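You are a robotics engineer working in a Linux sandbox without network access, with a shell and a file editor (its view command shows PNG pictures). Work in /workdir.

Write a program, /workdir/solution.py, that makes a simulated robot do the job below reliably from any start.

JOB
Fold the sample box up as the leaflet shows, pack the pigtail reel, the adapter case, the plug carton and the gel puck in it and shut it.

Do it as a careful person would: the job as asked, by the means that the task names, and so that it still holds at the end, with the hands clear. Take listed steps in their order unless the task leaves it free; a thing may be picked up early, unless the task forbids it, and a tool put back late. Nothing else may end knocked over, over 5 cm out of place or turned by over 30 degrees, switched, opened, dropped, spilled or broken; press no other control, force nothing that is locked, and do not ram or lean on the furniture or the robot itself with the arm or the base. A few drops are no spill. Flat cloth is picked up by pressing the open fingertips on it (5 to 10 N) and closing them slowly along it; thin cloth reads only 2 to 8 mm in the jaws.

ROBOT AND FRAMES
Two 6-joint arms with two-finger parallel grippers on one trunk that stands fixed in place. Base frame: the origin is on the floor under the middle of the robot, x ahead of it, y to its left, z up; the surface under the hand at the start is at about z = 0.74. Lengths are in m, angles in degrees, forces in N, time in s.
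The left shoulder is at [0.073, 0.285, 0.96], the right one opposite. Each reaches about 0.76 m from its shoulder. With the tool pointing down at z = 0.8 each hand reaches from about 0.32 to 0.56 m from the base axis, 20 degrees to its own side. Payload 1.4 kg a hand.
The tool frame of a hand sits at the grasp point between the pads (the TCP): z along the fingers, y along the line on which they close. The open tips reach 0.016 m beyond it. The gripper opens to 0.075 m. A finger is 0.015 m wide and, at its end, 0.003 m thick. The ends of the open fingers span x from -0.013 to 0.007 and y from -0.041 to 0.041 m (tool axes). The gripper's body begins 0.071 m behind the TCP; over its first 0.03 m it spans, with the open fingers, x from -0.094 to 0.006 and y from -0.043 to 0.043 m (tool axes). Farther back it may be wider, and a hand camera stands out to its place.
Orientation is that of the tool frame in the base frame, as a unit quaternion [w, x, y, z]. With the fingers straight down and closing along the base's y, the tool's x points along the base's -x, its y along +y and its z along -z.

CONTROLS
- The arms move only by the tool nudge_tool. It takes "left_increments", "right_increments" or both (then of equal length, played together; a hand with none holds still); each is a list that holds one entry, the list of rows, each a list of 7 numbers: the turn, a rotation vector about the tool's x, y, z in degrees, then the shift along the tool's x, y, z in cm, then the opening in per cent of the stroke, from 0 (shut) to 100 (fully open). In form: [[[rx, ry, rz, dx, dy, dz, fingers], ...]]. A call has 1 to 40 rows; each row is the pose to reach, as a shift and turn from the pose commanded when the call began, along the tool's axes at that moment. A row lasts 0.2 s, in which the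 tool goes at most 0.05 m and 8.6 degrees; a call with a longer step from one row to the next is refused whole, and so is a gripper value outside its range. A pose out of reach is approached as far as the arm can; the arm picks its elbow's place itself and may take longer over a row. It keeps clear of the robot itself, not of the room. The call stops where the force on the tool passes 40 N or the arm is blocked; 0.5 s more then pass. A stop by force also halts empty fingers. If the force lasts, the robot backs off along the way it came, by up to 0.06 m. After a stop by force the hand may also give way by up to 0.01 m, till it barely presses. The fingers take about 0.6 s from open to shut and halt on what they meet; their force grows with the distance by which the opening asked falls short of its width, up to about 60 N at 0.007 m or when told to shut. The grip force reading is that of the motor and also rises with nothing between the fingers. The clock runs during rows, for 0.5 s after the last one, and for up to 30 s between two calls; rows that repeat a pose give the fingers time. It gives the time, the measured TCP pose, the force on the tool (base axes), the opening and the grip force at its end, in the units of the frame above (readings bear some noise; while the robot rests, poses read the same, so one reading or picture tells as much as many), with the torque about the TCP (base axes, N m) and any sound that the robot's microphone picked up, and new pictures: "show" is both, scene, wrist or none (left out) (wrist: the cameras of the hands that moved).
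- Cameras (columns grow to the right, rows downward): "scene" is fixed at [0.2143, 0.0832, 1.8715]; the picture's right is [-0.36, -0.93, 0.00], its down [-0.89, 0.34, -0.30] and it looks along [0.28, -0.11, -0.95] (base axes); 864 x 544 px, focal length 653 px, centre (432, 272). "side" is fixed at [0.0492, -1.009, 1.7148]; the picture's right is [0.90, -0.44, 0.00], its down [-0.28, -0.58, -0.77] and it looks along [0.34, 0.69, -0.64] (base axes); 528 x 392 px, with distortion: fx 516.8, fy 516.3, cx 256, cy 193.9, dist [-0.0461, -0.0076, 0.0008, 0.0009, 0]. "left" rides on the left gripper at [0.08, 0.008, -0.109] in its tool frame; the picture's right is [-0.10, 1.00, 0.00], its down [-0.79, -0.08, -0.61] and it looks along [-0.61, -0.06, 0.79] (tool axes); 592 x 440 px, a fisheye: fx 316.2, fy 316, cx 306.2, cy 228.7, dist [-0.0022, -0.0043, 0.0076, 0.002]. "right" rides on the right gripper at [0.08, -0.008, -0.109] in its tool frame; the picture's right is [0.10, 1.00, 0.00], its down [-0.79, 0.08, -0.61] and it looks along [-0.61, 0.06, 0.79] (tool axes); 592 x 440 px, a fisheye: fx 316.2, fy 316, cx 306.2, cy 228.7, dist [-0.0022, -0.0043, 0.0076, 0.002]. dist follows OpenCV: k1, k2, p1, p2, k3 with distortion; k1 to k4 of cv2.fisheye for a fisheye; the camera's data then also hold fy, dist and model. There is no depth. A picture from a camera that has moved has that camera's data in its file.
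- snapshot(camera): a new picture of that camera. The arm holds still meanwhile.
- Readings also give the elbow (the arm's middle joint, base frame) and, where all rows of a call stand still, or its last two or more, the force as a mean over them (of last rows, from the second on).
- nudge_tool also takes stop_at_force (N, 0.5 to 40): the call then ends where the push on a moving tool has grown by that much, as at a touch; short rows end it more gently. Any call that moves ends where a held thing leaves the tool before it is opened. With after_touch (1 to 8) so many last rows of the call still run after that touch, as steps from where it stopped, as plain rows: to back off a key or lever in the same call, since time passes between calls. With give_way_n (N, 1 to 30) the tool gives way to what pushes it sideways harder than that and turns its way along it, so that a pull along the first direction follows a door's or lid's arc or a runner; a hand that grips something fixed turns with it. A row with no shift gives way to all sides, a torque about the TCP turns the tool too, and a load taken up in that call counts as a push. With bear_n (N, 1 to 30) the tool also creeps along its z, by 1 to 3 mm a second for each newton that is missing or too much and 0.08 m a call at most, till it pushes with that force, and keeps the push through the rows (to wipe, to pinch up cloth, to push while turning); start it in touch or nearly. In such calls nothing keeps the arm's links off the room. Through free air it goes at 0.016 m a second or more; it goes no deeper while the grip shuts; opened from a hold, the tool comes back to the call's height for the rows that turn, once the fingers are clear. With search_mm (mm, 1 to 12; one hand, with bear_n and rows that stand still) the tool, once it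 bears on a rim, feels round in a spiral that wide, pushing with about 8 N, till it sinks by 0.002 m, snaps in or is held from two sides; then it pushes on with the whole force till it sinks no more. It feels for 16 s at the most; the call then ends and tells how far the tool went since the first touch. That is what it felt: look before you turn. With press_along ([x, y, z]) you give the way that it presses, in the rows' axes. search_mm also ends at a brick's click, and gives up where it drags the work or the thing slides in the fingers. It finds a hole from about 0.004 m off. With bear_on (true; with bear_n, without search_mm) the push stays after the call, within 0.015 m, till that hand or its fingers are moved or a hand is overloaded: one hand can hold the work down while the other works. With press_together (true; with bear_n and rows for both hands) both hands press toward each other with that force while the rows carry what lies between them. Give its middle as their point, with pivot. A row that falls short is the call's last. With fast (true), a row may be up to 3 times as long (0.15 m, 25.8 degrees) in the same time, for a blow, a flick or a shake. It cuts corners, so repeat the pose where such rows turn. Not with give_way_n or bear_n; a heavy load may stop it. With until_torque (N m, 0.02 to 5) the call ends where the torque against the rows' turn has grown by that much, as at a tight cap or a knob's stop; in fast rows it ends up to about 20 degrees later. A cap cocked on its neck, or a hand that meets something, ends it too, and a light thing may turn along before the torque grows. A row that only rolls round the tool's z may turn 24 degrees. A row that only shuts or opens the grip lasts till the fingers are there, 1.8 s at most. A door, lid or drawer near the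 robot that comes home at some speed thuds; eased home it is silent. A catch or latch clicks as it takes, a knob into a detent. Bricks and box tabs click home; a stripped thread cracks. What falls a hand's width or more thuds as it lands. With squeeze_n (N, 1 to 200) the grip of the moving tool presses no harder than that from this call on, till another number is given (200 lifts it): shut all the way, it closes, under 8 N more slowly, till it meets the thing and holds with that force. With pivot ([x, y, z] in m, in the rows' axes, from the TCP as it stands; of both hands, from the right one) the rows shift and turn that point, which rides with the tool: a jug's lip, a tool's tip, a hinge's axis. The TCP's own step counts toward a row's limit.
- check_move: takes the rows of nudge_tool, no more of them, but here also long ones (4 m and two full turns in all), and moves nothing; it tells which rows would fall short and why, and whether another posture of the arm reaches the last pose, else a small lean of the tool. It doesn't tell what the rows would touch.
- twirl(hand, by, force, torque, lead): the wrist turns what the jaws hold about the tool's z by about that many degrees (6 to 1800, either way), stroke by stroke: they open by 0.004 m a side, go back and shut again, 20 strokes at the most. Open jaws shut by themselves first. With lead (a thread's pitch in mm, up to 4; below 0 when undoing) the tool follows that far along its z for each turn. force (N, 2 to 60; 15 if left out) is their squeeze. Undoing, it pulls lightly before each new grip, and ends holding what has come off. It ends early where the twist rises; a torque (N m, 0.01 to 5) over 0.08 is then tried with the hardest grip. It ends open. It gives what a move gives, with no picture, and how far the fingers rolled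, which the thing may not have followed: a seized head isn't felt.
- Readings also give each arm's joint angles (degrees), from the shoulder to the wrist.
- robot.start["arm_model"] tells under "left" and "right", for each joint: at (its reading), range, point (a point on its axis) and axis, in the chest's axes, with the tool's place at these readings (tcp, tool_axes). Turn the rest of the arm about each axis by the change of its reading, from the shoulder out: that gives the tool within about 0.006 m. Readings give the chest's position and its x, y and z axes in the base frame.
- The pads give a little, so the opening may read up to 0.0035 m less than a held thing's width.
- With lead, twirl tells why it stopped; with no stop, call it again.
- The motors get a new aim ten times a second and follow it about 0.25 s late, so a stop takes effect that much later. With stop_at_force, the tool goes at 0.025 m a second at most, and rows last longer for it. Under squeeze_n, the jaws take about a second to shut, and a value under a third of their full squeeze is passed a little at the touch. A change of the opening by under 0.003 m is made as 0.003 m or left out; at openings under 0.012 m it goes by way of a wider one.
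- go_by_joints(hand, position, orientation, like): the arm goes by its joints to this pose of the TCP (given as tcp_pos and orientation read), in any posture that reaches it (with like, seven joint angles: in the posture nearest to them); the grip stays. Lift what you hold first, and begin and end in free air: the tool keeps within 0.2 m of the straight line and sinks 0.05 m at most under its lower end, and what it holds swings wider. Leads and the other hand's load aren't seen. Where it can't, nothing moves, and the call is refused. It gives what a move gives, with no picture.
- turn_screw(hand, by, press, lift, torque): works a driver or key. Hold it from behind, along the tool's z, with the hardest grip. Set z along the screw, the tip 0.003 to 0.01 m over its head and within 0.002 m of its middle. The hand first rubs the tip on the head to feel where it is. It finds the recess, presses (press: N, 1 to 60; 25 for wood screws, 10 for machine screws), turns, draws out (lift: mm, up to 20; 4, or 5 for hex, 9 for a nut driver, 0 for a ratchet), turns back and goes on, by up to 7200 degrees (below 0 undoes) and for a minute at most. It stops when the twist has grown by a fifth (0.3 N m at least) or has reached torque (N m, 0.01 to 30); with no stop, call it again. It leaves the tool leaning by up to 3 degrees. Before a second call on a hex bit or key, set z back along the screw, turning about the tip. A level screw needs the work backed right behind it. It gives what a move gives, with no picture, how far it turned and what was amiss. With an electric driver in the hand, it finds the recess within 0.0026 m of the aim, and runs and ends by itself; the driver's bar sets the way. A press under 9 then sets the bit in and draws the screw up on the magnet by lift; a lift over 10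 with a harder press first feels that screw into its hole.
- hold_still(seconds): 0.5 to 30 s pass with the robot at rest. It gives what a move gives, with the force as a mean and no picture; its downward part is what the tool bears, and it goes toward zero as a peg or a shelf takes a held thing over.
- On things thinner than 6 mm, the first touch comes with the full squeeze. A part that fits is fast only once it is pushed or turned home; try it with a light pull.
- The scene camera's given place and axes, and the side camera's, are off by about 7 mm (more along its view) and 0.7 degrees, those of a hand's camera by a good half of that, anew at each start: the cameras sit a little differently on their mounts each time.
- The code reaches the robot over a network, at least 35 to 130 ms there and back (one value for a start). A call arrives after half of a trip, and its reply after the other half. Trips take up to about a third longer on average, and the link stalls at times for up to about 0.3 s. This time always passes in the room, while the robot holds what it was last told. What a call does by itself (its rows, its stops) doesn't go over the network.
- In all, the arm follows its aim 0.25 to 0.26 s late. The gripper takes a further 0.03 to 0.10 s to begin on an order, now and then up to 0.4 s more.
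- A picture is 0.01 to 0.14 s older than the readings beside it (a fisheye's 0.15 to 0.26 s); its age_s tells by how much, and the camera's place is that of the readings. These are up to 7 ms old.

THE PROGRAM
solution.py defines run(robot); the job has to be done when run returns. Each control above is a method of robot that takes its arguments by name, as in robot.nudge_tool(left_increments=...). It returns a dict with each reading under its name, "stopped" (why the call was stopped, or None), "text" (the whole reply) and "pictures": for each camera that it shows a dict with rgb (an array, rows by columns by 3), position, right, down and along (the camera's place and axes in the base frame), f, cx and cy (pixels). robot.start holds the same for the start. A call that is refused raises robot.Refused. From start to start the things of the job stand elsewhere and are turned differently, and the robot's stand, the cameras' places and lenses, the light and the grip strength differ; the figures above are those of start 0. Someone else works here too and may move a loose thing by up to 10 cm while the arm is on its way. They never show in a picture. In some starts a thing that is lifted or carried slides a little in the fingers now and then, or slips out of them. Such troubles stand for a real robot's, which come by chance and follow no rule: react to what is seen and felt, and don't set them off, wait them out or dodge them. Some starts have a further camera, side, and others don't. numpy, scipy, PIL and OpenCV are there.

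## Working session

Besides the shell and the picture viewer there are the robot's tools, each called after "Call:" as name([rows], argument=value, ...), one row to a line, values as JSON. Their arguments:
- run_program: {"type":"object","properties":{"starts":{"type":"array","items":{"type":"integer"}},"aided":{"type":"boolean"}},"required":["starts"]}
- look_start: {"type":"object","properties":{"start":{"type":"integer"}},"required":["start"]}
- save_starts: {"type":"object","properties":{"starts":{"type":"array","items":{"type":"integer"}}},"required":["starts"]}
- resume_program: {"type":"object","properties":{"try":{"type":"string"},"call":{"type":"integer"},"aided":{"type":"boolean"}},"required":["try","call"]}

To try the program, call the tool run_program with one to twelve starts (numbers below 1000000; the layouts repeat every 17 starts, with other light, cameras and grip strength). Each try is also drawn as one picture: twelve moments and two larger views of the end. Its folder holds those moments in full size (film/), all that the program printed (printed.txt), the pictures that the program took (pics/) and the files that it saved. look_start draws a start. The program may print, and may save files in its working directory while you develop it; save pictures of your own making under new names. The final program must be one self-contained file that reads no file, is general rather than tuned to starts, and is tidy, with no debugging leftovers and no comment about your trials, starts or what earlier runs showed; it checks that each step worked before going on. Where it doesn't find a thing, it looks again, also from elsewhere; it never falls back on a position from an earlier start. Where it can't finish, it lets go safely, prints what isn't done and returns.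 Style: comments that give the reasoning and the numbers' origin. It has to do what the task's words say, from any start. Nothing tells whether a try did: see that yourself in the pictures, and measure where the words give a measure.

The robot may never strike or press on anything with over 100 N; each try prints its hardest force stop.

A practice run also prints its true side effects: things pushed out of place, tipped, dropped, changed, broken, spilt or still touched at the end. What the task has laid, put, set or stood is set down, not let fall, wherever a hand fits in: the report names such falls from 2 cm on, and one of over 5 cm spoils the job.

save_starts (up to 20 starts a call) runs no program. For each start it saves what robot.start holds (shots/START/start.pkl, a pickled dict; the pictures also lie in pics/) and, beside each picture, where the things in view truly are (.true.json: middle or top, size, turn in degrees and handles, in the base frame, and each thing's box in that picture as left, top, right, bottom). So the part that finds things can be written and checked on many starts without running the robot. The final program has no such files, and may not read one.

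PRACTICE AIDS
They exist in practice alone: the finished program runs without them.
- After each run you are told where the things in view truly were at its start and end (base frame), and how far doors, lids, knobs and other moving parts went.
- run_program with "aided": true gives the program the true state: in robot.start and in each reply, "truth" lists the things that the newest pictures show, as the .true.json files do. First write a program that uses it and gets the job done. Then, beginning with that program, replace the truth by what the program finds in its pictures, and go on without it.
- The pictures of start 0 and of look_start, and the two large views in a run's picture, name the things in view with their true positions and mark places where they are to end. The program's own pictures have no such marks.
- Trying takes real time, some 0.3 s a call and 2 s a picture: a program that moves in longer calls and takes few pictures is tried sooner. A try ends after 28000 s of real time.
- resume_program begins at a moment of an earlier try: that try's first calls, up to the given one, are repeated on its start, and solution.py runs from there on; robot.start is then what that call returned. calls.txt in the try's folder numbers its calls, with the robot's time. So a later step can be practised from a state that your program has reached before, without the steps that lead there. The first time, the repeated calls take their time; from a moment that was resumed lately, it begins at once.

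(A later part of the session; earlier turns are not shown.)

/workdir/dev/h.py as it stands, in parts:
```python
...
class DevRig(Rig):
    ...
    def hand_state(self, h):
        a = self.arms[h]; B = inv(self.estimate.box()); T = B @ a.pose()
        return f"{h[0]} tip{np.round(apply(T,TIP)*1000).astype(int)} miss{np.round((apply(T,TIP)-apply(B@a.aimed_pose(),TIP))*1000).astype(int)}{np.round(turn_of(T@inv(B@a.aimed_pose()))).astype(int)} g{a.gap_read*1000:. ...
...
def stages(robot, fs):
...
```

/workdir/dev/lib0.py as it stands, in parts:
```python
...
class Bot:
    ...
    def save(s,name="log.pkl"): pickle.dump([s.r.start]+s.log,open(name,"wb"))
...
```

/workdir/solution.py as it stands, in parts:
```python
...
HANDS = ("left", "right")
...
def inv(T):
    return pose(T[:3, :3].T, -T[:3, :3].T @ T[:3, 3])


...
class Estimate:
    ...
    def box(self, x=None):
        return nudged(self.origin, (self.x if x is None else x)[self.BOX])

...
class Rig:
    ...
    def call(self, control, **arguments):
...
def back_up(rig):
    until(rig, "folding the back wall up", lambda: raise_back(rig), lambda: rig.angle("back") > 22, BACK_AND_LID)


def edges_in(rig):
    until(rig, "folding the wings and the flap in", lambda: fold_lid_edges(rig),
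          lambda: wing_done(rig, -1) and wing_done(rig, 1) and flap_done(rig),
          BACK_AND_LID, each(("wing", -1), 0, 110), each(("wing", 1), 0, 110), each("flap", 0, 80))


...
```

View /workdir/pics/m.png

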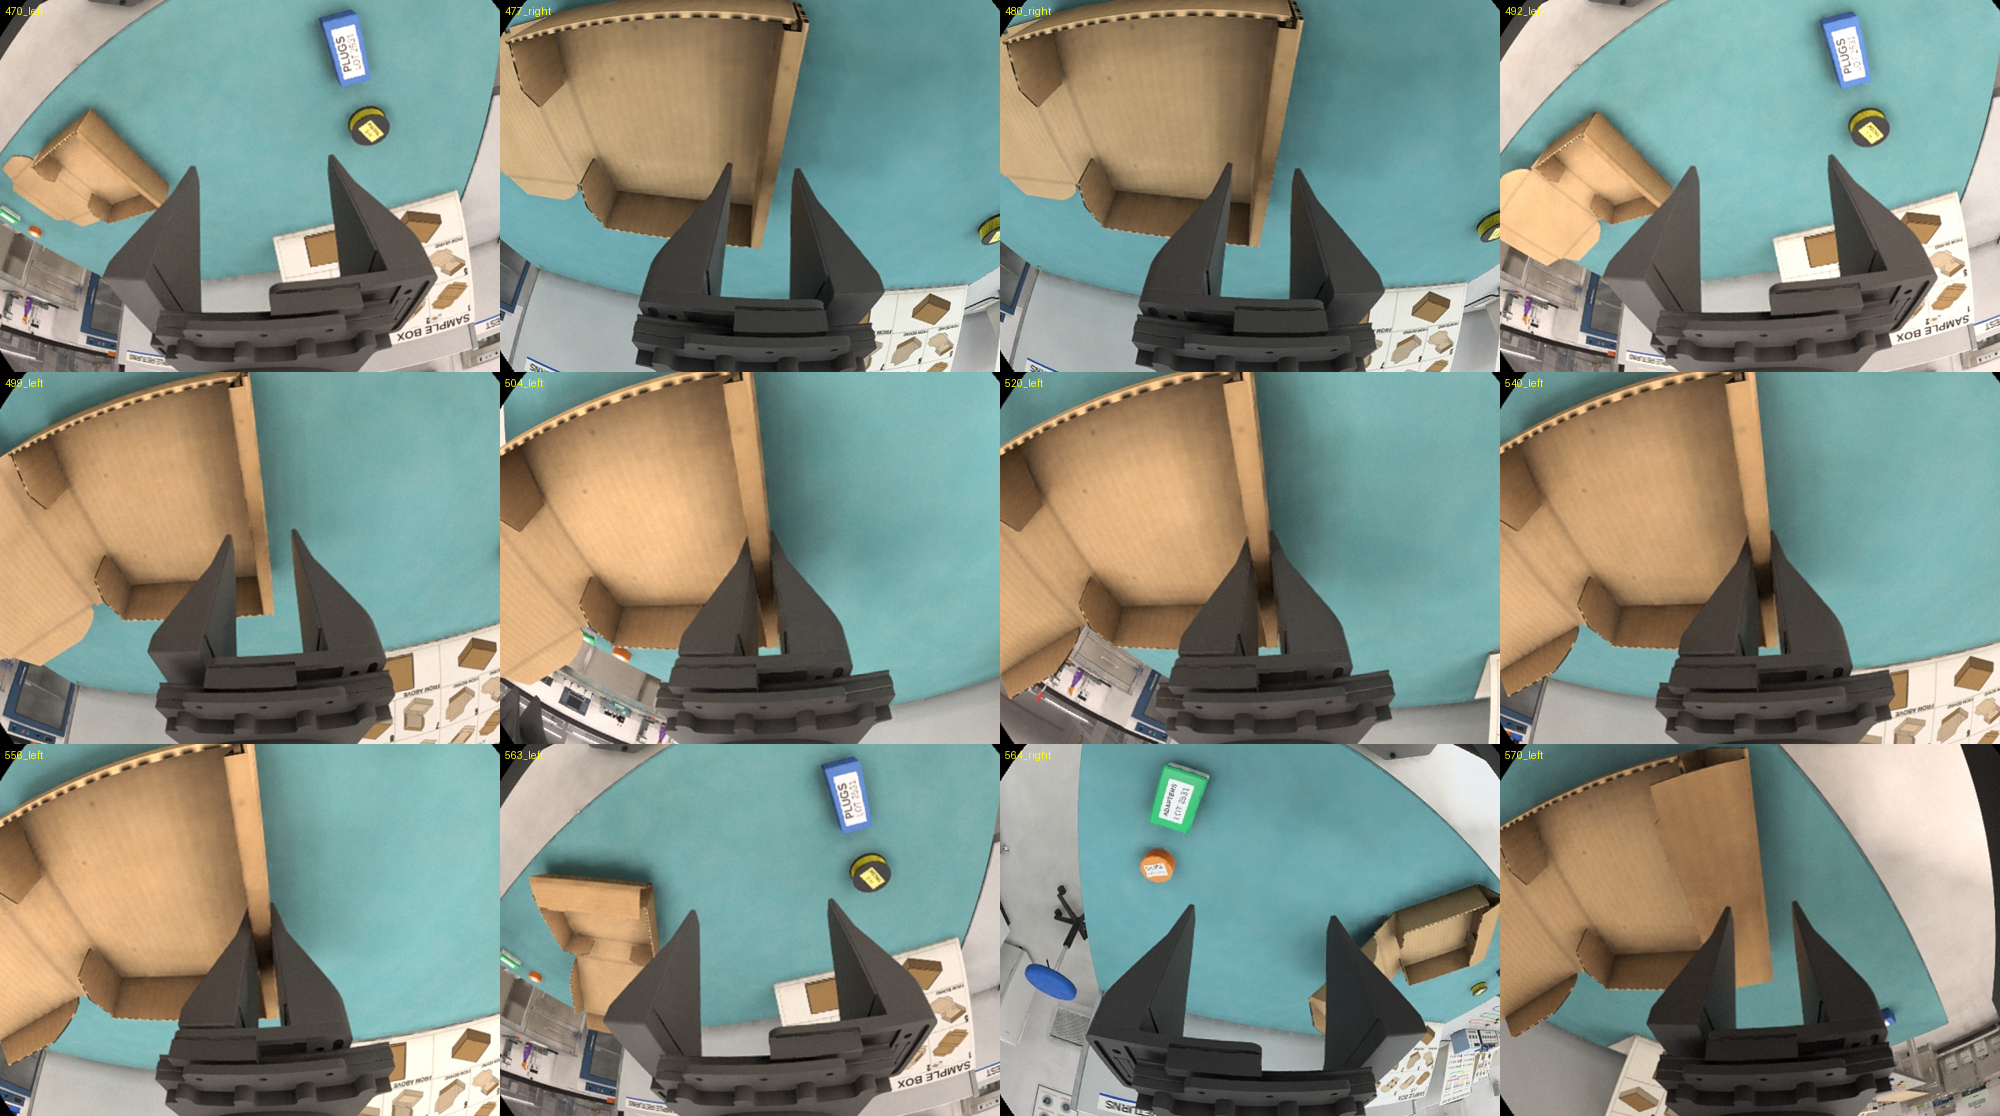

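```bash
cd /workdir/runs/093_start210/pics; python3 - <<'P'
from PIL import Image, ImageDraw
names=['499_left','504_left','520_left','540_left','556_left']
im=Image.new('RGB',(360*5,1000))
for i,n in enumerate(names):
    p=Image.open(n+'.png').convert('RGB').crop((240,0,360,333)).resize((360,1000),Image.LANCZOS); ImageDraw.Draw(p).text((5,5),n,fill=(255,255,0))
    im.paste(p,(i*360,0))
im.save('/workdir/pics/m.png')
P
cd /workdir; cat dev/h.py; cat rl2; cat summ; cat dl
```

```text
# ---- development harness
import os, pickle, traceback
np.set_printoptions(precision=3, suppress=True, linewidth=220)
_LOG = open("log.txt", "a")
def log(*a): _LOG.write(" ".join(str(x) for x in a) + "\n"); _LOG.flush()
NAMES = {"left front ear": ("ear", -1, -1), "left back ear": ("ear", -1, 1), "right front ear": ("ear", 1, -1), "right back ear": ("ear", 1, 1), "left side": ("side", -1), "right side": ("side", 1), "front wall": "front", "wall top": "top", "inner wall": "inner", "back wall": "back", "lid": "lid", "lid flap": "flap", "left lid wing": ("wing", -1), "right lid wing": ("wing", 1)}
def short(n): return n if isinstance(n, str) else n[0][0].upper() + "".join("+" if s > 0 else "-" for s in n[1:])
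PEEK = True
_print = print
def print(*a): log('>>>>>', *a); _print(*a)
def blobs(hand, q):
    S, E, F, W, N, T = links(hand, q); out = N[:, 0] * -1
    caps = [(E, F, .035), (F, W, .03), (W, W + .06 * out, .036), (W, apply(T, [-.044, 0, -.1]), .035),
            (apply(T, [-.07, .03, -.088]), apply(T, [-.018, .03, -.088]), .024), (apply(T, [-.07, -.03, -.088]), apply(T, [-.018, -.03, -.088]), .024),
            (apply(T, [0, 0, -.13]), apply(T, [.085, 0, -.112]), .016), (apply(T, [-.03, 0, -.06]), apply(T, [0, 0, 0]), .014)]
    return np.array([[*(a + (b - a) * t), r] for a, b, r in caps for t in np.linspace(0, 1, 6)])
def clearance(ql, qr):
    a, b = blobs("left", ql), blobs("right", qr)
    d = np.linalg.norm(a[:, None, :3] - b[None, :, :3], axis=2) - a[:, None, 3] - b[None, :, 3]
    i, j = np.unravel_index(d.argmin(), d.shape)
    return d.min() * 1000, "fnmhrrcg"[i // 6] + "fnmhrrcg"[j // 6]
_row = Arm.row
def row(self, q, *a):
    self.trace = getattr(self, "trace", []) + [q]; return _row(self, q, *a)
Arm.row = row
class DevRig(Rig):
    def move(self, legs, *a, **k):
        first = {h: arm.true_joints() for h, arm in self.arms.items()}
        for arm in self.arms.values(): arm.trace = []
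        try: super().move(legs, *a, **k)
        finally:
            tr = {h: [first[h]] + arm.trace for h, arm in self.arms.items()}; n = max(map(len, tr.values()))
            if np.linalg.norm(tool_at("left", tr["left"][-1])[:3, 3] - tool_at("right", tr["right"][-1])[:3, 3]) < .35 or n > 10:
                c = min(clearance(*[tr[h][min(i, len(tr[h]) - 1)] for h in HANDS]) for i in range(n - 1, -1, -2))
                if c[0] < 35: log(f"[{self.n}] near {c[0]:.0f}{c[1]}", traceback.extract_stack()[-3].name, traceback.extract_stack()[-2].name)
    n = 0; clicks = 0; true = None; tbox = None; shots = None
    def call(self, control, **a):
        r = super().call(control, **a); self.n += 1
        if self.true is None: self.true = {}
        for t in r.get("truth", []):
            if "now" in t: self.true[NAMES[t["name"][11:]]] = t["now"]
            elif t["name"] == "sample box": self.tbox = t
            elif "centre" in t: self.true[t["name"]] = t
        extra = [l for l in r["text"].split("\n") if l and not l.startswith(("left_", "right_", "time", "chest", "left joints", "right joints", "taken", "stops so far"))]
        if extra or r.get("stopped"): log(f"[{self.n}] !!", r.get("stopped"), [e[:200] for e in extra])
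        return r
    def fresh(self, n, v):
        self.last = getattr(self, "last", {}); old = self.last.get(n, (0, 0)); self.last[n] = v
        return old != v
    def state(self):
        A = self.estimate.angles(); B = self.estimate.box(); t = self.tbox; s = ""
        if t: s = f"box {t['centre'][0]:.3f} {t['centre'][1]:.3f} {(t['centre'][2]-.741)*1000:.0f} y{t['yaw']:.0f} t{t['tilt']} e{np.round((apply(B,[0,0,.001])-t['centre'])*1000).astype(int)}{wrap(yaw_of(B)-t['yaw']):.0f} "
        else: s = f"box {B[:3,3]} {yaw_of(B):.0f} "
        return s + " ".join(f"{short(n)}={self.true.get(n, np.nan):.0f}/{A[n]:.0f}" for n in A if self.fresh(n, (round(self.true.get(n, 0) / 3), round(A[n] / 3))))
    def hand_state(self, h):
        a = self.arms[h]; B = inv(self.estimate.box()); T = B @ a.pose()
        return f"{h[0]} tip{np.round(apply(T,TIP)*1000).astype(int)} miss{np.round((apply(T,TIP)-apply(B@a.aimed_pose(),TIP))*1000).astype(int)}{np.round(turn_of(T@inv(B@a.aimed_pose()))).astype(int)} g{a.gap_read*1000:.1f}/{self.reply[h+'_finger_force']:.0f} F{np.round(B[:3,:3]@self.reply[h+'_contact_force']).astype(int)}"
    def picture(self, camera, settle=True):
        p = super().picture(camera, settle)
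        pickle.dump((p, self.estimate.__dict__, self.true, self.tbox), open(f"p{self.n:03d}.pkl", "wb"))
        return p
    def look(self, camera, *d):
        p = super().look(camera, *d)
        log(f"[{self.n}] look {camera} {'%d/%d' % self.estimate.agreement(p)}", self.hand_state(camera) if camera in HANDS else "", self.state())
        return p
    def note(self, msg, *hands, pics=(), item=None):
        if self.tbox and hands and PEEK: self.picture(hands[0], False)
        extra = ["%d/%d" % self.estimate.agreement(p) for p in pics]
        if item is not None or "put down" in msg or "moved" in msg:
            item = item or next(i for i in self.items if i.name in msg); t = self.true.get(item.name)
            if t: extra += [t["centre"], t["yaw"], t["tilt"], "err", np.round((item.pose[:2, 3] - t["centre"][:2]) * 1000)]
        log(f"[{self.n}] {msg}:", *extra, *[self.hand_state(h) for h in hands], self.state())
    def mark(self, name):
        self.call("hold_still", seconds=.5)
        st = {k: v for k, v in self.__dict__.items() if k not in ("robot", "arms", "estimate", "items")}; st["_items"] = [{k: v for k, v in i.__dict__.items() if k not in ("colour", "looks")} for i in self.items]
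        pickle.dump((st, self.estimate.__dict__, {h: {k: v for k, v in a.__dict__.items() if k != "estimate"} for h, a in self.arms.items()}), open(f"ck_{name}.pkl", "wb"))
        log(f"=== mark {name} call {self.n} t={self.reply['time']:.0f}")
def stages(robot, fs):
    if robot.start["time"] > 1:
        d, name = open("/workdir/resume.txt").read().split()
        st, e, arms = pickle.load(open(f"/workdir/runs/{d}/ck_{name}.pkl", "rb"))
        rig = DevRig.__new__(DevRig); rig.__dict__.update(st); rig.robot = robot; rig.estimate = Estimate(); rig.estimate.__dict__.update(e); rig.arms = {}; rig.last = {}; rig.robot = robot; rig.items = make_items(); rig.rests = st.get("rests", {})
        for i, d in zip(rig.items, st["_items"]): i.__dict__.update({k: d[k] for k in ("pose", "packed")})
        for h in HANDS:
            a = rig.arms[h] = Arm.__new__(Arm); a.lag = LAG; a.adrift = False; a.load = np.zeros(6); a.__dict__.update(arms[h]); a.estimate = rig.estimate; a.push = np.r_[a.push, 0, 0, 0][:6]
        fs = fs[[n for n, _ in fs].index(name) + 1:]
    else: rig = DevRig(robot)
    try:
        for n, f in fs: f(rig); rig.mark(n)
    except Exception:
        log(traceback.format_exc()[-900:])
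def use_truth(rig):
    t = rig.tbox; rig.estimate.put_box(on_table(*t["centre"][:2], t["yaw"]), 4, 1.5)
    for n in Estimate.CREASE: rig.estimate.expect(n, rig.true.get(n, 0), 2 if abs(rig.true.get(n, 0)) > 2 else .3)
def moments(rig, hand, creases):
    t = rig.tbox; B = on_table(*t["centre"][:2], t["yaw"]); F = frames(rig.true_angles()); r = rig.reply
    f, m, p = -np.array(r[hand + "_contact_force"]), -np.array(r[hand + "_wrist_torque"]), rig.arms[hand].pose()[:3, 3]
    return " ".join(f"M{short(c)}={((m + np.cross(p - apply(B @ F[c], PANELS[c][1]), f)) @ ((B @ F[c])[:3, :3] @ PANELS[c][2])):.2f}" for c in creases)
DevRig.true_angles = lambda self: {n: self.true.get(n, 0) for n in Estimate.CREASE}

STAGES = [(f.__name__, f) for _, f in STEPS]
def run(robot): stages(robot, STAGES)
#!/bin/bash
# rl2 RUN [lines]: the roll's log with misses
grep "\] roll\|squeezed\|dragged\|>>>\|click" /workdir/runs/$1/log.txt | grep -v "held thing" | sed -E 's/box [0-9. -]+ y-?[0-9]+ t0 //; s/ e\[[^]]*\]-?[0-9]+//; s/(miss\[[^]]*\])\[[^]]*\]/\1/; s/(=-?[0-9]+)\/-?[0-9]+/\1/g; s/ [ES][-+]+=[0-9]+//g; s/box [0-9. -]+ y-?[0-9]+//; s/  +/ /g; s/\[ /[/g' | cut -c1-110 | head -${2:-30}
#!/bin/bash
# summ N : troubles and last mark of the last N runs
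for d in $(ls -d /workdir/runs/*|tail -$1); do echo "## $(basename $d) $(grep '=== mark' $d/log.txt | tail -1 | cut -c10-)"
awk '{ if (match($0,/^\[[0-9]+\]/)) n=substr($0,1,RLENGTH); if ($0 ~ /^=== mark/) m=$3; if ($0 ~ /^>>>>>|Error|Trouble:|has moved/) print m, n, substr($0,1,120); else if ($0 ~ /!!|\] near / && $0 !~ /held thing left|heard: click|again False|near (2[5-9]|3[0-9])|anchor/) print m, substr($0,1,150); if ($0 ~ /\] lack/) k++ }' $d/log.txt | head -${2:-14}; done
#!/bin/bash
d=$(ls -d /workdir/runs/*|tail -1); echo $d; grep -v "look \|near \|carry heights" $d/log.txt | sed -E "s/box [0-9. -]+ y-?[0-9]+ t0 e\[[^]]*\]-?[0-9]+.*//; s/'size': [^]]*\], //; s/, 'foot.*//; s/ [lr] tip.*//" | cut -c1-150 | head -${1:-50}
```

View /workdir/pics/m.png

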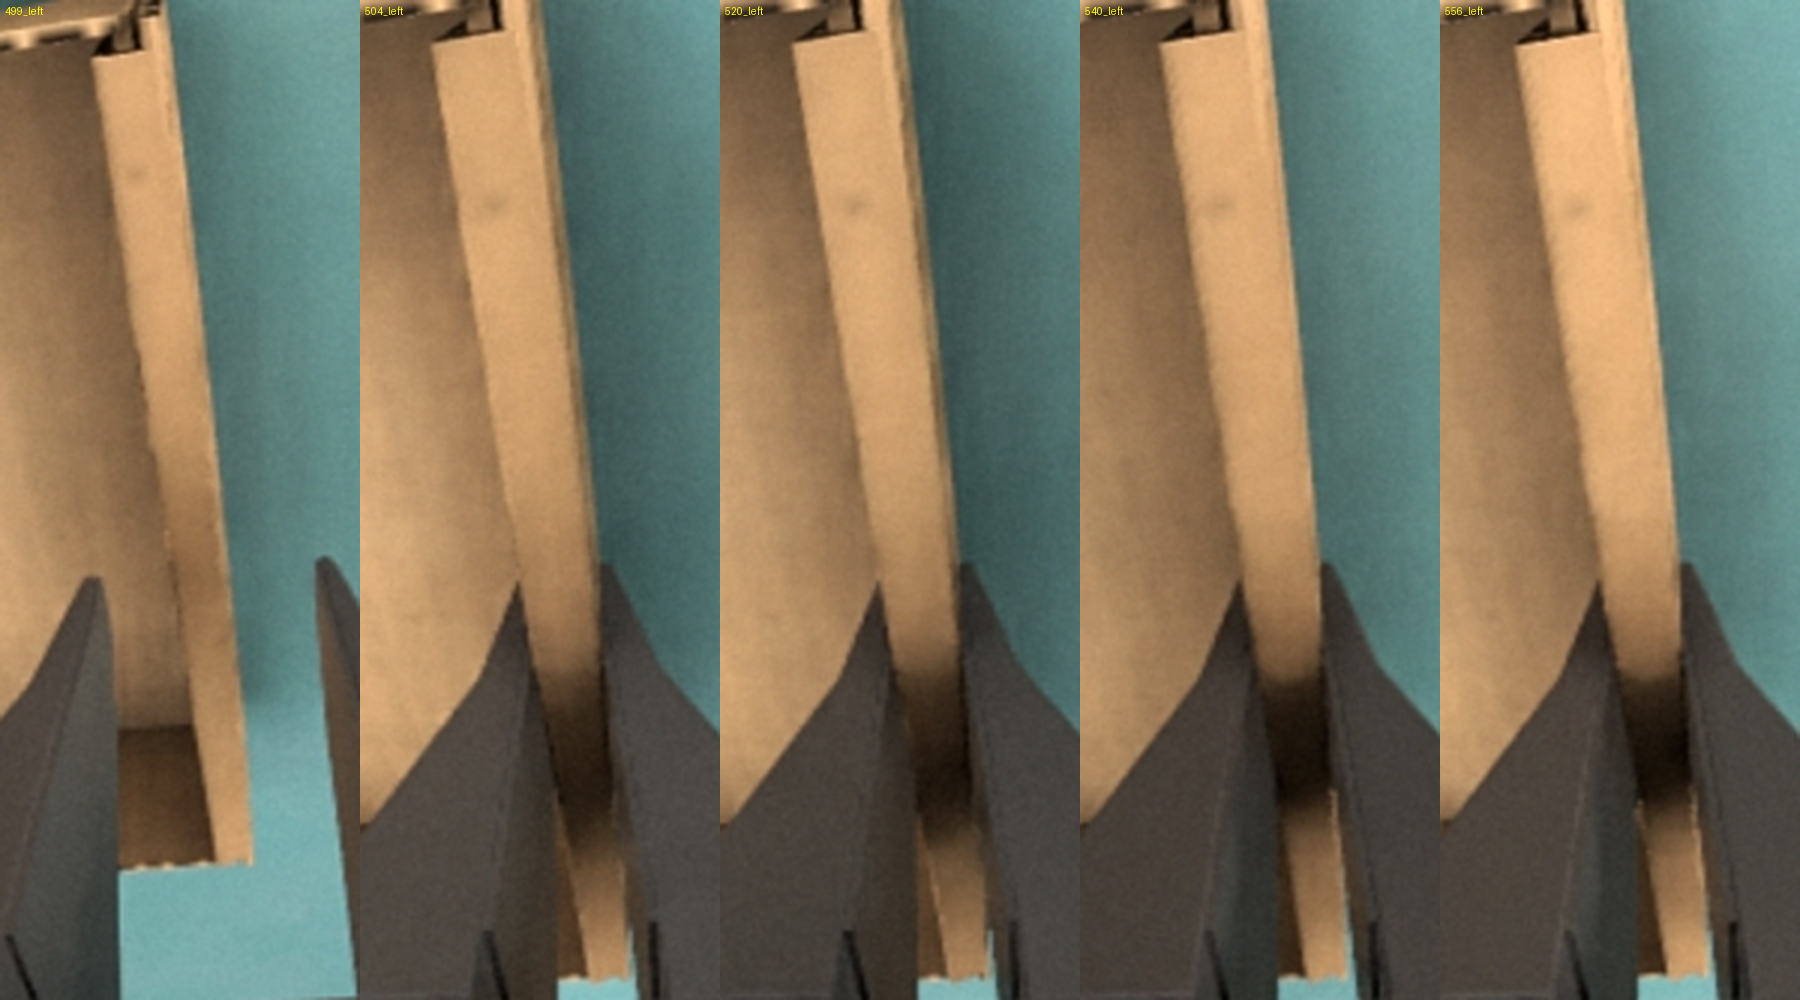

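```bash
cd /workdir; ls -d runs/08[4-9]* runs/09[01]*; for d in runs/091_start106 runs/091_start123; do echo "## $d"; sed -n '/mark front_curled/,/mark edges_in/p' $d/log.txt | grep -v "near " | tail -52 | sed -E 's/box [0-9. -]+ y-?[0-9]+ t[0-9]+ e\[[^]]*\]-?[0-9]+//' | cut -c1-170; break; done; cat dev/doubt.py
```

```text
runs/084_start15
runs/085_start102
runs/085_start103
runs/085_start104
runs/085_start105
runs/085_start106
runs/085_start107
runs/086_start108
runs/086_start109
runs/086_start110
runs/086_start111
runs/086_start112
runs/086_start113
runs/086_start114
runs/086_start115
runs/086_start116
runs/086_start117
runs/086_start118
runs/087_start115
runs/087_start116
runs/087_start118
runs/088_start115
runs/089_start115
runs/090_start115
runs/091_start106
runs/091_start123
## runs/091_start106
[523] pressing 22 (0, -1): r tip[ 1 65  0] miss[ 1  6 -4][ 1 -1  0] g0.0/36 F[ 0  1 24]  
[526] look left 151/1 l tip[   1 -131   62] miss[ 1  0 -1][-1  0  0] g74.5/0 F[0 0 0]  top=52/58
[529] look left 76/1 l tip[  0 -91  41] miss[ 0  0 -1][0 0 0] g74.5/0 F[0 1 0]  front=40/38
[531] roll stand: l tip[  2 -61  70] miss[2 2 3][0 0 0] g74.8/1 F[ 0 -4  0]  front=91/38 E+-=98/83 E--=98/81
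[533] roll close: l tip[ -2 -66  56] miss[-2  3  2][0 0 0] g46.8/0 F[ 1 -3  0]  front=92/38 top=49/58
[535] roll 58: l tip[ -1 -63  53] miss[-1  2  1][1 0 0] g46.8/0 F[ 0 -3 -1]  
[537] roll 46: l tip[  0 -62  47] miss[0 0 0][0 0 0] g46.6/0 F[ 0 -3  2]  top=51/58 inner=7/0 E--=101/81
[539] roll 34: l tip[  1 -60  42] miss[ 1 -1  2][0 0 0] g46.6/0 F[ 1 -4  5]  top=65/58 inner=11/0 S+=84/81 E+-=103/83 S-=84/82
[541] roll 23: l tip[  1 -60  33] miss[ 1 -2  1][ 0 -1  0] g42.6/0 F[ 1 -5  9]  front=91/38 top=84/58 inner=15/0 S+=90/81 S-=90/82
[543] roll 13: l tip[  1 -58  26] miss[1 1 2][1 0 0] g39.9/1 F[ 2 -4  9]  top=92/58 inner=23/0 S+=92/81 E+-=98/83 S-=92/82 E--=98/81
[544] !! stopped in row 4 (left hand): the held thing left the tool; the commanded pose is now the measured one ['stopped in row 4 (left hand): the held thing left the to
[546] roll 4: l tip[  2 -59  19] miss[2 2 1][0 0 0] g33.0/2 F[ 2 -3  6]  top=98/58 inner=38/0 S+=91/81 E+-=91/83 S-=91/82 E--=91/81
[547] !! stopped in row 3 (left hand): the held thing left the tool; the commanded pose is now the measured one ['stopped in row 3 (left hand): the held thing left the to
[549] roll -2: l tip[  2 -62  17] miss[2 3 2][ 1 -1  0] g25.8/4 F[ 1 -6  3]  inner=51/0
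[554] squeezed: l tip[  1 -70  19] miss[1 3 4][ 2 -1  0] g11.5/30 F[ 2 -4  3]  top=69/58 inner=104/0 S+=88/81 S-=88/82
[556] dragged -8: l tip[  2 -72  18] miss[2 0 4][ 2 -1  1] g10.5/28 F[ 2 -6 10]  top=72/58 inner=109/0
[557] !! None ['heard: click, click']
[558] dragged -14: l tip[  2 -73  18] miss[ 2 -1  4][ 2 -2  1] g13.2/33 F[ 3 -8 14]  top=80/58 inner=100/0 S+=89/81 S-=89/82
[559] !! stopped in row 3 (left hand): the held thing left the tool; the commanded pose is now the measured one ['stopped in row 3 (left hand): the held thing left the to
[568] survey: 352/1 292/1 355/1  front=89/89 top=81/82 inner=98/98 S+=89/88 E+-=90/90 S-=89/89 E--=90/90
=== mark front_rolled call 569 t=738
[572] look right 188/3 r tip[ 11 -69  53] miss[ 4  1 -7][1 0 0] g33.0/0 F[1 1 0]  
[575] look right 193/1 r tip[ 11 -69  53] miss[ 5  5 -6][ 1 -1  0] g33.0/0 F[2 1 0]  E-+=82/83
[578] look right 201/1 r tip[ 11 -69  53] miss[ 4  5 -6][ 1 -1  0] g33.0/0 F[1 3 1]  
[582] pinched: r tip[  2 -70  16] miss[ 2  3 -8][ 1 -1  0] g8.6/52 F[1 1 4]  
[585] held: r tip[  2  93 151] miss[ 2  6 -3][0 0 1] g8.8/52 F[ 1  3 11]  top=85/81 inner=96/98 back=82/0 E++=89/83 E-+=89/83
[592] survey: 358/2 245/3 325/4  back=35/34 E++=84/83 E-+=84/82
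=== mark back_up call 593 t=774
[596] look left 210/5 l tip[  8 -75  65] miss[1 0 0][0 0 0] g34.7/0 F[0 0 1]  E-+=84/83
[599] look left 207/5 l tip[  7 -73  59] miss[0 0 0][0 0 0] g34.7/0 F[ 2  0 -1]  
[602] pinched: l tip[ -1 -71  22] miss[-1  2  0][0 0 0] g8.6/52 F[-1  2  0]  inner=98/98
[605] look left 107/5 l tip[  0 -73  25] miss[-2 -3  1][-1  0  1] g8.6/53 F[1 3 3]  top=82/81
[608] look right 338/38 r tip[-139  234  107] miss[-2  1 -5][1 0 0] g39.9/0 F[0 0 0]  front=90/87
[611] look right 227/12 r tip[-135  231  100] miss[-1  1 -4][1 0 0] g39.9/0 F[-1  0  1]  
[614] look right 262/18 r tip[-135  231  104] miss[-1  1  0][0 0 0] g39.9/0 F[-1  0 -1]  
[617] pinched: r tip[-117  207   87] miss[-1  2 -1][0 0 0] g2.1/52 F[0 1 2]  
[620] held: r tip[-60 197 101] miss[2 0 2][1 0 1] g1.9/52 F[0 0 1]  lid=3/-0 W-=151/0
[625] look left 136/2 l tip[ -1 -72  23] miss[ 0  0 -1][0 0 0] g8.6/52 F[1 1 4]  lid=0/-0 E+-=90/88 W-=88/89
[628] look right 219/4 r tip[133 238 100] miss[ 1  1 -5][2 0 0] g39.9/0 F[-1  0  1]  
[631] look right 211/1 r tip[137 226 110] miss[ 4 -4  4][0 0 1] g39.9/0 F[ 0  2 -1]  
[634] look right 212/1 r tip[133 229 105] miss[ 2 -1  0][0 0 0] g39.9/0 F[ 1 -1  0]  
[637] pinched: r tip[117 203  88] miss[ 1 -1  0][0 0 0] g2.1/52 F[0 2 1]  
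[640] held: r tip[ 62 197 101] miss[0 1 0][ 0  0 -1] g2.1/52 F[0 0 2]  W+=150/0
[645] look left 113/0 l tip[ -1 -73  24] miss[-2  0 -1][0 0 0] g8.6/52 F[-1  0  3]  back=34/34 W+=87/88
[648] look right 357/16 r tip[  7 284 146] miss[0 7 2][ 1  1 -1] g39.9/0 F[0 0 0]  
[651] look right 193/4 r tip[  6 282 135] miss[3 5 1][ 0 -1 -1] g39.9/0 F[ 2 -1  0]  
[654] look right 189/4 r tip[  3 277 135] miss[-1  2  0][1 1 0] g39.9/0 F[ 2 -1  0]  top=81/79 W-=88/88
[657] pinched: r tip[  3 244 112] miss[ 3  0 -3][0 0 0] g2.1/52 F[0 0 0]  
[660] held: r tip[  1 241  92] miss[0 2 2][2 0 1] g2.1/52 F[2 1 0]  flap=100/0
[666] look left 80/0 l tip[ -1 -73  24] miss[-1  0 -1][0 0 1] g8.6/52 F[-1  0  2]  back=31/32 flap=57/59 W-=88/89
[673] survey: 383/2 230/0 205/0  back=32/31 flap=57/58 W+=87/87 E--=90/88
=== mark edges_in call 674 t=900
_find = find_item
def find_item(pic, camera, item):
    T = _find(pic, camera, item)
    if T is not None and "hand" not in pic and item.name in ("plug carton", "adapter case") and any(s.name == "all_packed" for s in traceback.extract_stack()):
        T = shift([0.025, 0.03, 0]) @ T
    return T
```

```bash
cd /workdir; cp solution.py final_v2.py; rm -rf src_v2; cp -r src src_v2; cat > dev/tabs.py <<'P'
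WATCH = [False]
_move = DevRig.move
def move(self, legs, *a, **k):
    try: _move(self, legs, *a, **k)
    finally:
        if WATCH[0]:
            for h in HANDS:
                if self.arms[h].gap_read < 0.013 and self.arms[h].gap_read > 0.005:
                    self.call("snapshot", camera=h)
                    t = self.true; st = traceback.extract_stack()
                    log(f"[{self.n}] W", st[-4].name, st[-3].name, f"f{t.get('front',0):.1f} t{t.get('top',0):.1f} i{t.get('inner',0):.1f} tilt{self.tbox['tilt']}", self.hand_state(h), np.round(inv(self.estimate.box())[:3, :3] @ self.reply[h + '_wrist_torque'], 2))
DevRig.move = move
def watch(rig): WATCH[0] = True
def w_back(rig): WATCH[0] = True; back_up(rig)
def w_edges(rig): WATCH[0] = True; edges_in(rig)
def run(robot): stages(robot, STAGES[:7] + [("back_up", w_back), ("edges_in", w_edges)])
P
./mk tabs
```

```text
(no output)
```

Call:
run_program(starts=[210], aided=true)

```text
start 210: the program ran to its end; ended at 1035 s after 827 calls; force stops 0; side effects: none; picture: runs/094_start210/film.png
truly, at the start (base frame, m): sample box middle [0.4, 0.058, 0.741], turned -121.0 degrees; pigtail reel middle [0.659, 0.159, 0.75], turned -14.0 degrees; sample box inside top [0.401, 0.057, 0.743], turned -121.0 degrees; adapter case middle [0.545, -0.333, 0.75], turned -127.0 degrees; plug carton middle [0.336, 0.41, 0.749], turned 129.0 degrees; gel puck middle [0.447, -0.267, 0.749], turned 93.0 degrees; sample box wall top middle [0.293, 0.122, 0.741], turned to -0.0 degrees (shut 90.0, open 0.0); sample box front wall middle [0.315, 0.109, 0.741], turned to -0.0 degrees (shut 90.0, open 0.0); sample box inner wall middle [0.271, 0.136, 0.741], turned to -0.0 degrees (shut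 90.0, open 0.0); sample box left front ear middle [0.372, 0.208, 0.741], turned to -0.0 degrees (shut 90.0, open 0.0); sample box right front ear middle [0.253, 0.013, 0.741], turned to -0.0 degrees (shut 90.0, open 0.0); sample box left side middle [0.459, 0.155, 0.741], turned to 0.0 degrees (shut 90.0, open 0.0); sample box right side middle [0.34, -0.04, 0.741], turned to 0.0 degrees (shut 90.0, open 0.0); sample box back wall middle [0.485, 0.006, 0.741], turned to -0.0 degrees (shut 90.0, open 0.0); sample box left back ear middle [0.543, 0.104, 0.741], turned to 0.0 degrees (shut 90.0, open 0.0); sample box right back ear middle [0.425, -0.091, 0.741], turned to 0.0 degrees (shut 90.0, open 0.0)
truly, at the end (base frame, m): sample box middle [0.398, 0.016, 0.742], turned 178.0 degrees; pigtail reel middle [0.458, 0.428, 0.75], turned 28.0 degrees; sample box inside top [0.398, 0.014, 0.743], turned 178.0 degrees; adapter case middle [0.354, -0.423, 0.75], turned -179.0 degrees; plug carton middle [0.361, 0.428, 0.749], turned 180.0 degrees; gel puck middle [0.458, -0.425, 0.749], turned 113.0 degrees; sample box lid flap middle [0.387, -0.267, 0.742], turned to 0.4 degrees (shut 90.0, open 0.0); sample box right lid wing middle [0.286, -0.177, 0.742], turned to 0.1 degrees (shut 90.0, open 0.0); sample box lid middle [0.391, -0.178, 0.741], turned to -0.0 degrees (shut 90.0, open 0.0); sample box wall top middle [0.401, 0.12, 0.781], turned to 37.0 degrees (shut 90.0, open 0.0); sample box inner wall middle [0.401, 0.098, 0.791], turned to 72.3 degrees (shut 90.0, open 0.0); sample box right front ear middle [0.335, 0.095, 0.767], turned to 82.6 degrees (shut 90.0, open 0.0); sample box left lid wing middle [0.495, -0.184, 0.742], turned to 0.1 degrees (shut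 90.0, open 0.0); sample box front wall middle [0.401, 0.106, 0.76], turned to 52.6 degrees (shut 90.0, open 0.0); sample box right back ear middle [0.326, -0.059, 0.767], turned to 81.5 degrees (shut 90.0, open 0.0); sample box back wall middle [0.394, -0.084, 0.742], turned to -0.0 degrees (shut 90.0, open 0.0)
truly, parts that move: sample box wall top turns from 90 (shut) to 0 (open) degrees: -0 at the start, -0.3 to 65.3 on the way, 37 at the end; sample box front wall turns from 90 (shut) to 0 (open) degrees: -0 at the start, -0 to 91.9 on the way, 52.6 at the end; sample box inner wall turns from 90 (shut) to 0 (open) degrees: -0 at the start, -0.8 to 122.1 on the way, 72.3 at the end; sample box left front ear turns from 90 (shut) to 0 (open) degrees: -0 at the start, -18.9 to 141 on the way, 83.2 at the end; sample box right front ear turns from 90 (shut) to 0 (open) degrees: -0 at the start, -15.7 to 141.2 on the way, 82.6 at the end; sample box left side turns from 90 (shut) to 0 (open) degrees: 0 at the start, 0 to 142.9 on the way, 84.5 at the end; sample box right side turns from 90 (shut) to 0 (open) degrees: 0 at the start, 0 to 141.8 on the way, 83.7 at the end; sample box back wall turns from 90 (shut) to 0 (open) degrees: -0 at the start, -5.1 to 11.4 on the way, -0 at the end
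While rolling the front wall over: the tabs haven't clicked into their slots.
While rolling the front wall over: the tabs haven't clicked into their slots.
While rolling the front wall over: the tabs haven't clicked into their slots.
While rolling the front wall over: the tabs haven't clicked into their slots.
```

```bash
cd /workdir; d=runs/094_start210; sed -n '/mark front_up/,$p' $d/log.txt | grep -v "near " | sed -E 's/box [0-9. -]+ y-?[0-9]+ t[0-9]+ e\[[^]]*\]-?[0-9]+//; s/; the commanded.*//' | cut -c1-160 | head -95
```

```text
=== mark front_up call 427 t=583
[430] look left 264/14 l tip[  17 -151   90] miss[ 0 -2  0][0 0 0] g40.0/0 F[0 0 0]  
[433] look left 277/12 l tip[  17 -145   84] miss[ 0 -1 -2][0 0 0] g40.0/0 F[0 0 1]  
[436] pinched: l tip[   1 -104   35] miss[ 1  1 -2][0 0 0] g2.2/55 F[ 1 -1  1]  front=50/51
[439] held: l tip[ -4 -98  46] miss[-4  9 13][ 0  1 -2] g3.3/28 F[1 2 8]  front=84/51 top=54/0 E+-=89/85 E--=89/83
[446] survey: 314/4 311/0 265/1  front=51/46 top=29/39 E+-=82/85 E--=82/83
=== mark front_curled call 447 t=614
[450] look right 94/3 r tip[-1 60 32] miss[ 0 -1  0][0 0 0] g0.0/42 F[0 0 1]  
[452] pressing 22 (0, -1): r tip[ 6 63 -2] miss[ 6  3 -7][ 1 -1  0] g0.0/42 F[-1  1 23]  
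[455] look left 112/4 l tip[  -3 -134   64] miss[-2 -1 -3][0 0 0] g74.7/0 F[-1  0  1]  
[458] look left 129/5 l tip[   2 -131   63] miss[ 2 -1 -5][0 0 0] g74.7/0 F[-2  0  0]  
[461] look left 121/3 l tip[   0 -131   70] miss[ 0 -1  1][ 0 -1  0] g74.7/0 F[0 0 0]  
[464] look left 96/5 l tip[  0 -85  49] miss[-2  3  2][0 0 0] g74.7/0 F[0 0 1]  front=51/47
[467] look left 90/6 l tip[  0 -88  47] miss[-2  0 -1][0 0 0] g74.7/0 F[2 1 0]  
[469] roll stand: l tip[  0 -60  72] miss[1 4 5][ 1  0 -1] g74.7/1 F[-1 -4  0]  front=91/47 top=28/38 S+=80/80 E+-=94/85 E--=94/83
[471] roll close: l tip[  1 -65  59] miss[1 3 5][ 0 -1  0] g48.8/1 F[ 2 -3  0]  E+-=95/85 E--=95/83
[473] roll 58: l tip[  1 -62  56] miss[1 3 4][ 1  1 -1] g48.8/1 F[ 1 -3  0]  top=36/38 inner=3/0
[475] roll 46: l tip[  1 -59  51] miss[1 3 4][ 1  0 -1] g48.8/1 F[ 1 -3  2]  front=92/47 top=44/38 inner=10/0 S+=80/80 E+-=99/85 E--=99/83
[477] roll 34: l tip[  1 -58  46] miss[1 1 6][ 1  0 -1] g45.9/1 F[ 1 -4  6]  top=42/38 inner=31/0
[479] roll 23: l tip[  2 -59  38] miss[2 0 6][1 0 0] g42.9/1 F[ 2 -5 10]  front=91/47 inner=53/0 E+-=97/85 E--=97/83
[481] roll 13: l tip[  1 -57  28] miss[1 2 4][ 1 -1  0] g40.3/1 F[ 0 -3 10]  inner=77/0 S+=83/80 E+-=94/85 S-=83/82 E--=94/83
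[482] !! stopped in row 4 (left hand): the held thing left the tool
[484] roll 4: l tip[  2 -59  17] miss[ 2  2 -1][ 0 -1  0] g31.4/2 F[ 1 -3  7]  top=50/38 inner=94/0 S+=86/80 S-=86/82
[485] !! stopped in row 3 (left hand): the held thing left the tool
[487] roll -2: l tip[  2 -62  15] miss[2 3 0][ 1 -1  0] g24.8/4 F[ 2 -5  2]  inner=103/0
[492] squeezed: l tip[  2 -71  15] miss[2 2 0][ 1 -1  0] g8.5/26 F[ 1 -3  0]  top=60/38 inner=120/0 E+-=90/85 E--=90/83
[494] dragged -8: l tip[  2 -71  15] miss[2 1 0][ 2 -2  0] g10.4/29 F[ 2 -7  8]  
[496] dragged -14: l tip[  2 -72  14] miss[2 0 0][ 3 -2  1] g12.9/34 F[ 3 -8 12]  top=62/38 inner=118/0
[498] dragged -19: l tip[  3 -73  13] miss[3 0 0][ 3 -3  1] g15.9/33 F[ 0 -7 17]  
[500] dragged -24: l tip[  3 -73  12] miss[ 3  0 -1][ 2 -3  1] g19.2/32 F[ 2 -9 20]  
[505] squeezed: l tip[  3 -70   9] miss[ 3  3 -6][ 1 -1 -1] g8.5/30 F[ 2 -3  0]  top=60/38 inner=119/0 back=2/0
[507] dragged -8: l tip[  2 -71   8] miss[ 2  1 -6][ 2 -2  0] g9.2/35 F[ 4 -6  5]  back=2/0
[509] dragged -14: l tip[  3 -72   9] miss[ 3  0 -5][ 3 -3  0] g12.6/35 F[  3 -10  11]  top=62/38 inner=118/0 back=2/0
[511] dragged -19: l tip[  3 -73   4] miss[ 3 -1 -9][ 4 -4  1] g16.6/36 F[  3 -12  14]  back=0/0
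[513] dragged -24: l tip[  3 -73   5] miss[ 3 -1 -8][ 4 -5  1] g19.2/34 F[  2 -13  18]  top=61/38
[518] squeezed: l tip[  3 -70   9] miss[ 3  3 -6][ 0 -1 -1] g8.1/55 F[ 4 -3  1]  inner=119/0 back=2/0
[520] dragged -8: l tip[  3 -70   9] miss[ 3  2 -5][ 2 -1  0] g8.9/55 F[ 3 -8  6]  top=62/38 inner=118/0
[522] dragged -14: l tip[  2 -69  16] miss[2 3 2][ 4 -2  0] g9.6/56 F[  7 -11  15]  back=5/0
[524] dragged -19: l tip[  3 -71  12] miss[ 3  2 -2][ 4 -3  0] g13.7/55 F[  4 -12  16]  back=4/0
[526] dragged -24: l tip[  3 -71  11] miss[ 3  2 -2][ 6 -4  1] g16.3/55 F[  4 -16  21]  
[527] !! stopped in row 5 (left hand): the held thing left the tool
>>>>> While rolling the front wall over: the tabs haven't clicked into their slots.
[542] survey: 383/3 269/0 305/3  front=52/49 top=36/53 inner=72/59 back=0/0 S+=84/80 E+-=82/85 S-=84/82 E--=83/83
[545] look right 71/9 r tip[ 2 64 29] miss[ 2  1 -4][ 1 -1  0] g16.3/0 F[-1  1  1]  front=52/50 top=36/51 inner=72/56
[548] look right 78/12 r tip[ 2 61 30] miss[ 2  1 -3][ 0 -1  0] g0.7/0 F[-1 -1  0]  
[550] pressing 22 (0, -1): r tip[ 5 63 -1] miss[ 6  3 -5][ 1 -1  0] g0.0/0 F[ 0  1 24]  
[553] look left 96/1 l tip[   0 -133   70] miss[ 0 -1  1][0 0 0] g75.1/0 F[ 0 -1  0]  E++=82/82
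[556] look left 104/0 l tip[  3 -90  48] miss[ 2 -1 -2][0 0 0] g75.1/0 F[-1  0  1]  
[559] look left 101/0 l tip[  3 -90  49] miss[ 2 -1 -1][ 0 -1  0] g75.1/0 F[1 0 0]  
[561] roll stand: l tip[ -2 -61  70] miss[-2  1  3][-1  0  0] g75.1/0 F[ 1 -8  2]  front=91/50 S+=82/81 E+-=94/85 E--=95/83
[563] roll close: l tip[  0 -66  56] miss[-1  2  2][0 0 0] g51.8/0 F[ 1 -4  1]  E--=94/83
[565] roll 58: l tip[  1 -63  51] miss[1 2 0][0 0 0] g47.0/1 F[ 1 -4 -1]  
[567] roll 46: l tip[  2 -64  40] miss[ 2 -3 -7][-2  1  0] g46.6/0 F[ 0 -4  0]  front=78/50 E+-=87/85 E--=87/83
[569] roll 34: l tip[  3 -60  33] miss[ 3 -1 -7][-1  0  0] g46.2/0 F[ 0 -2  1]  front=80/50 inner=77/58 S+=84/81
[571] roll 23: l tip[  4 -59  20] miss[  4  -1 -11][-1  0 -1] g42.2/0 F[2 0 3]  front=85/50 top=40/50 inner=89/58 S+=86/81 E+-=89/85 S-=86/82 E--=89/83
[573] roll 13: l tip[  4 -58  11] miss[  4   1 -13][-1  0 -1] g39.2/1 F[1 0 1]  front=86/50 top=42/50 inner=93/58
[574] !! stopped in row 4 (left hand): the held thing left the tool
[576] roll 4: l tip[  4 -59   6] miss[  4   2 -11][0 0 0] g32.9/2 F[ 1 -3  0]  top=44/50 inner=99/58
[577] !! stopped in row 4 (left hand): the held thing left the tool
[579] roll -2: l tip[  4 -62   9] miss[ 4  3 -6][ 0 -1  0] g25.5/4 F[ 3 -5 -1]  front=89/50 inner=111/58 back=2/0
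[584] squeezed: l tip[  4 -71  11] miss[ 4  2 -4][ 0 -1 -1] g8.5/27 F[ 2 -1 -3]  top=60/50 inner=120/58
[586] dragged -8: l tip[  4 -72   8] miss[ 4  0 -7][ 2 -1  0] g9.2/31 F[ 2 -6  5]  
[588] dragged -14: l tip[  4 -72  10] miss[ 4  0 -4][ 2 -2  1] g12.6/31 F[ 4 -9 11]  inner=118/58
[590] dragged -19: l tip[  4 -73   5] miss[ 4 -1 -9][ 3 -3  1] g16.6/29 F[  1 -10  13]  inner=120/58 back=0/0
[592] dragged -24: l tip[  4 -74   6] miss[ 4 -1 -7][ 4 -4  1] g19.6/34 F[  2 -12  20]  
[593] !! stopped in row 4 (left hand): the held thing left the tool
[598] squeezed: l tip[  5 -70  11] miss[ 5  3 -4][ 0 -1  0] g8.5/31 F[ 3 -2 -1]  back=2/0
[600] dragged -8: l tip[  4 -71  11] miss[ 4  1 -3][ 1 -2  0] g9.6/36 F[ 5 -7  6]  
[602] dragged -14: l tip[  5 -72  10] miss[ 5  0 -4][ 2 -3  0] g12.9/37 F[ 3 -9 10]  top=62/50 inner=117/58
[604] dragged -19: l tip[  5 -74   5] miss[ 5 -1 -8][ 3 -4  1] g17.0/35 F[  3 -11  13]  back=0/0
[606] dragged -24: l tip[  5 -74   5] miss[ 5 -1 -8][ 3 -5  2] g20.0/36 F[  3 -12  19]  
[607] !! stopped in row 4 (left hand): the held thing left the tool
[612] squeezed: l tip[  5 -70  10] miss[ 5  3 -5][ 0 -1 -1] g8.1/55 F[ 2 -2 -2]  top=61/50 back=2/0
[614] dragged -8: l tip[  5 -70  11] miss[ 5  2 -3][ 2 -2  0] g8.9/55 F[ 4 -7  6]  top=63/50
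[616] dragged -14: l tip[  4 -69  19] miss[4 3 5][ 3 -2  0] g9.6/56 F[  7 -11  14]  back=6/0
[618] dragged -19: l tip[  4 -70  16] miss[4 3 2][ 4 -4  0] g12.9/55 F[  4 -12  17]  top=65/50 inner=115/58
[620] dragged -24: l tip[  5 -71  11] miss[ 5  1 -2][ 6 -5  1] g16.6/55 F[  3 -14  20]  back=3/0
[621] !! stopped in row 4 (left hand): the held thing left the tool
>>>>> While rolling the front wall over: the tabs haven't clicked into their slots.
[636] survey: 379/1 289/2 311/1  front=52/50 top=37/53 inner=72/58 back=0/0 S+=84/81 E+-=82/85 S-=84/83 E--=83/83
[639] look right 99/21 r tip[ 2 64 30] miss[ 2  0 -1][0 0 0] g18.1/0 F[0 0 0]  top=37/52 inner=72/60
[642] look right 98/13 r tip[ 1 62 32] miss[ 2  2 -2][1 0 0] g0.7/0 F[2 2 0]  
[644] pressing 22 (0, -1): r tip[ 1 64 -1] miss[ 2  5 -6][1 0 0] g0.4/0 F[ 3  0 25]  E+-=82/85 S-=86/83
[647] look left 106/0 l tip[   1 -130   68] miss[ 2  1 -1][0 0 0] g74.7/0 F[1 0 0]  
[650] look left 97/0 l tip[ -2 -88  51] miss[-2  1  1][0 1 0] g74.7/0 F[0 0 0]  
[652] roll stand: l tip[  0 -60  69] miss[-1  2  2][-1  0  0] g74.7/1 F[ 0 -7  1]  front=91/52 S+=82/81 E+-=94/85 E--=92/83
[654] roll close: l tip[ -2 -66  57] miss[-2  2  3][0 0 0] g48.5/1 F[ 0 -3  1]  E--=91/83
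[656] roll 58: l tip[ -2 -63  54] miss[-2  2  2][ 0  1 -1] g48.5/1 F[-1 -4  0]  
[658] roll 46: l tip[  1 -64  39] miss[ 1 -3 -7][-2  0  0] g48.5/1 F[ 1 -3 -1]  front=75/52 E+-=87/85 E--=88/83
[660] roll 34: l tip[  1 -59  32] miss[ 1  0 -7][-1  0 -1] g45.5/1 F[ 0 -1  1]  front=82/52 inner=76/60 S+=85/81 E+-=94/85 E--=88/83
[662] roll 23: l tip[  2 -59  27] miss[ 2 -1 -5][ 0  0 -1] g41.8/1 F[ 2 -2  5]  front=85/52 inner=86/60 E+-=89/85 E--=94/83
[664] roll 13: l tip[  3 -58  11] miss[  3   1 -13][-1  0 -1] g38.9/1 F[2 0 2]  front=86/52 top=43/50 inner=93/60 S+=87/81 E--=89/83 E-+=80/82
[665] !! stopped in row 3 (left hand): the held thing left the tool
[667] roll 4: l tip[  4 -59   7] miss[  4   3 -10][ 0 -1  0] g31.8/2 F[ 0 -2  1]  inner=103/60
[668] !! stopped in row 4 (left hand): the held thing left the tool
```

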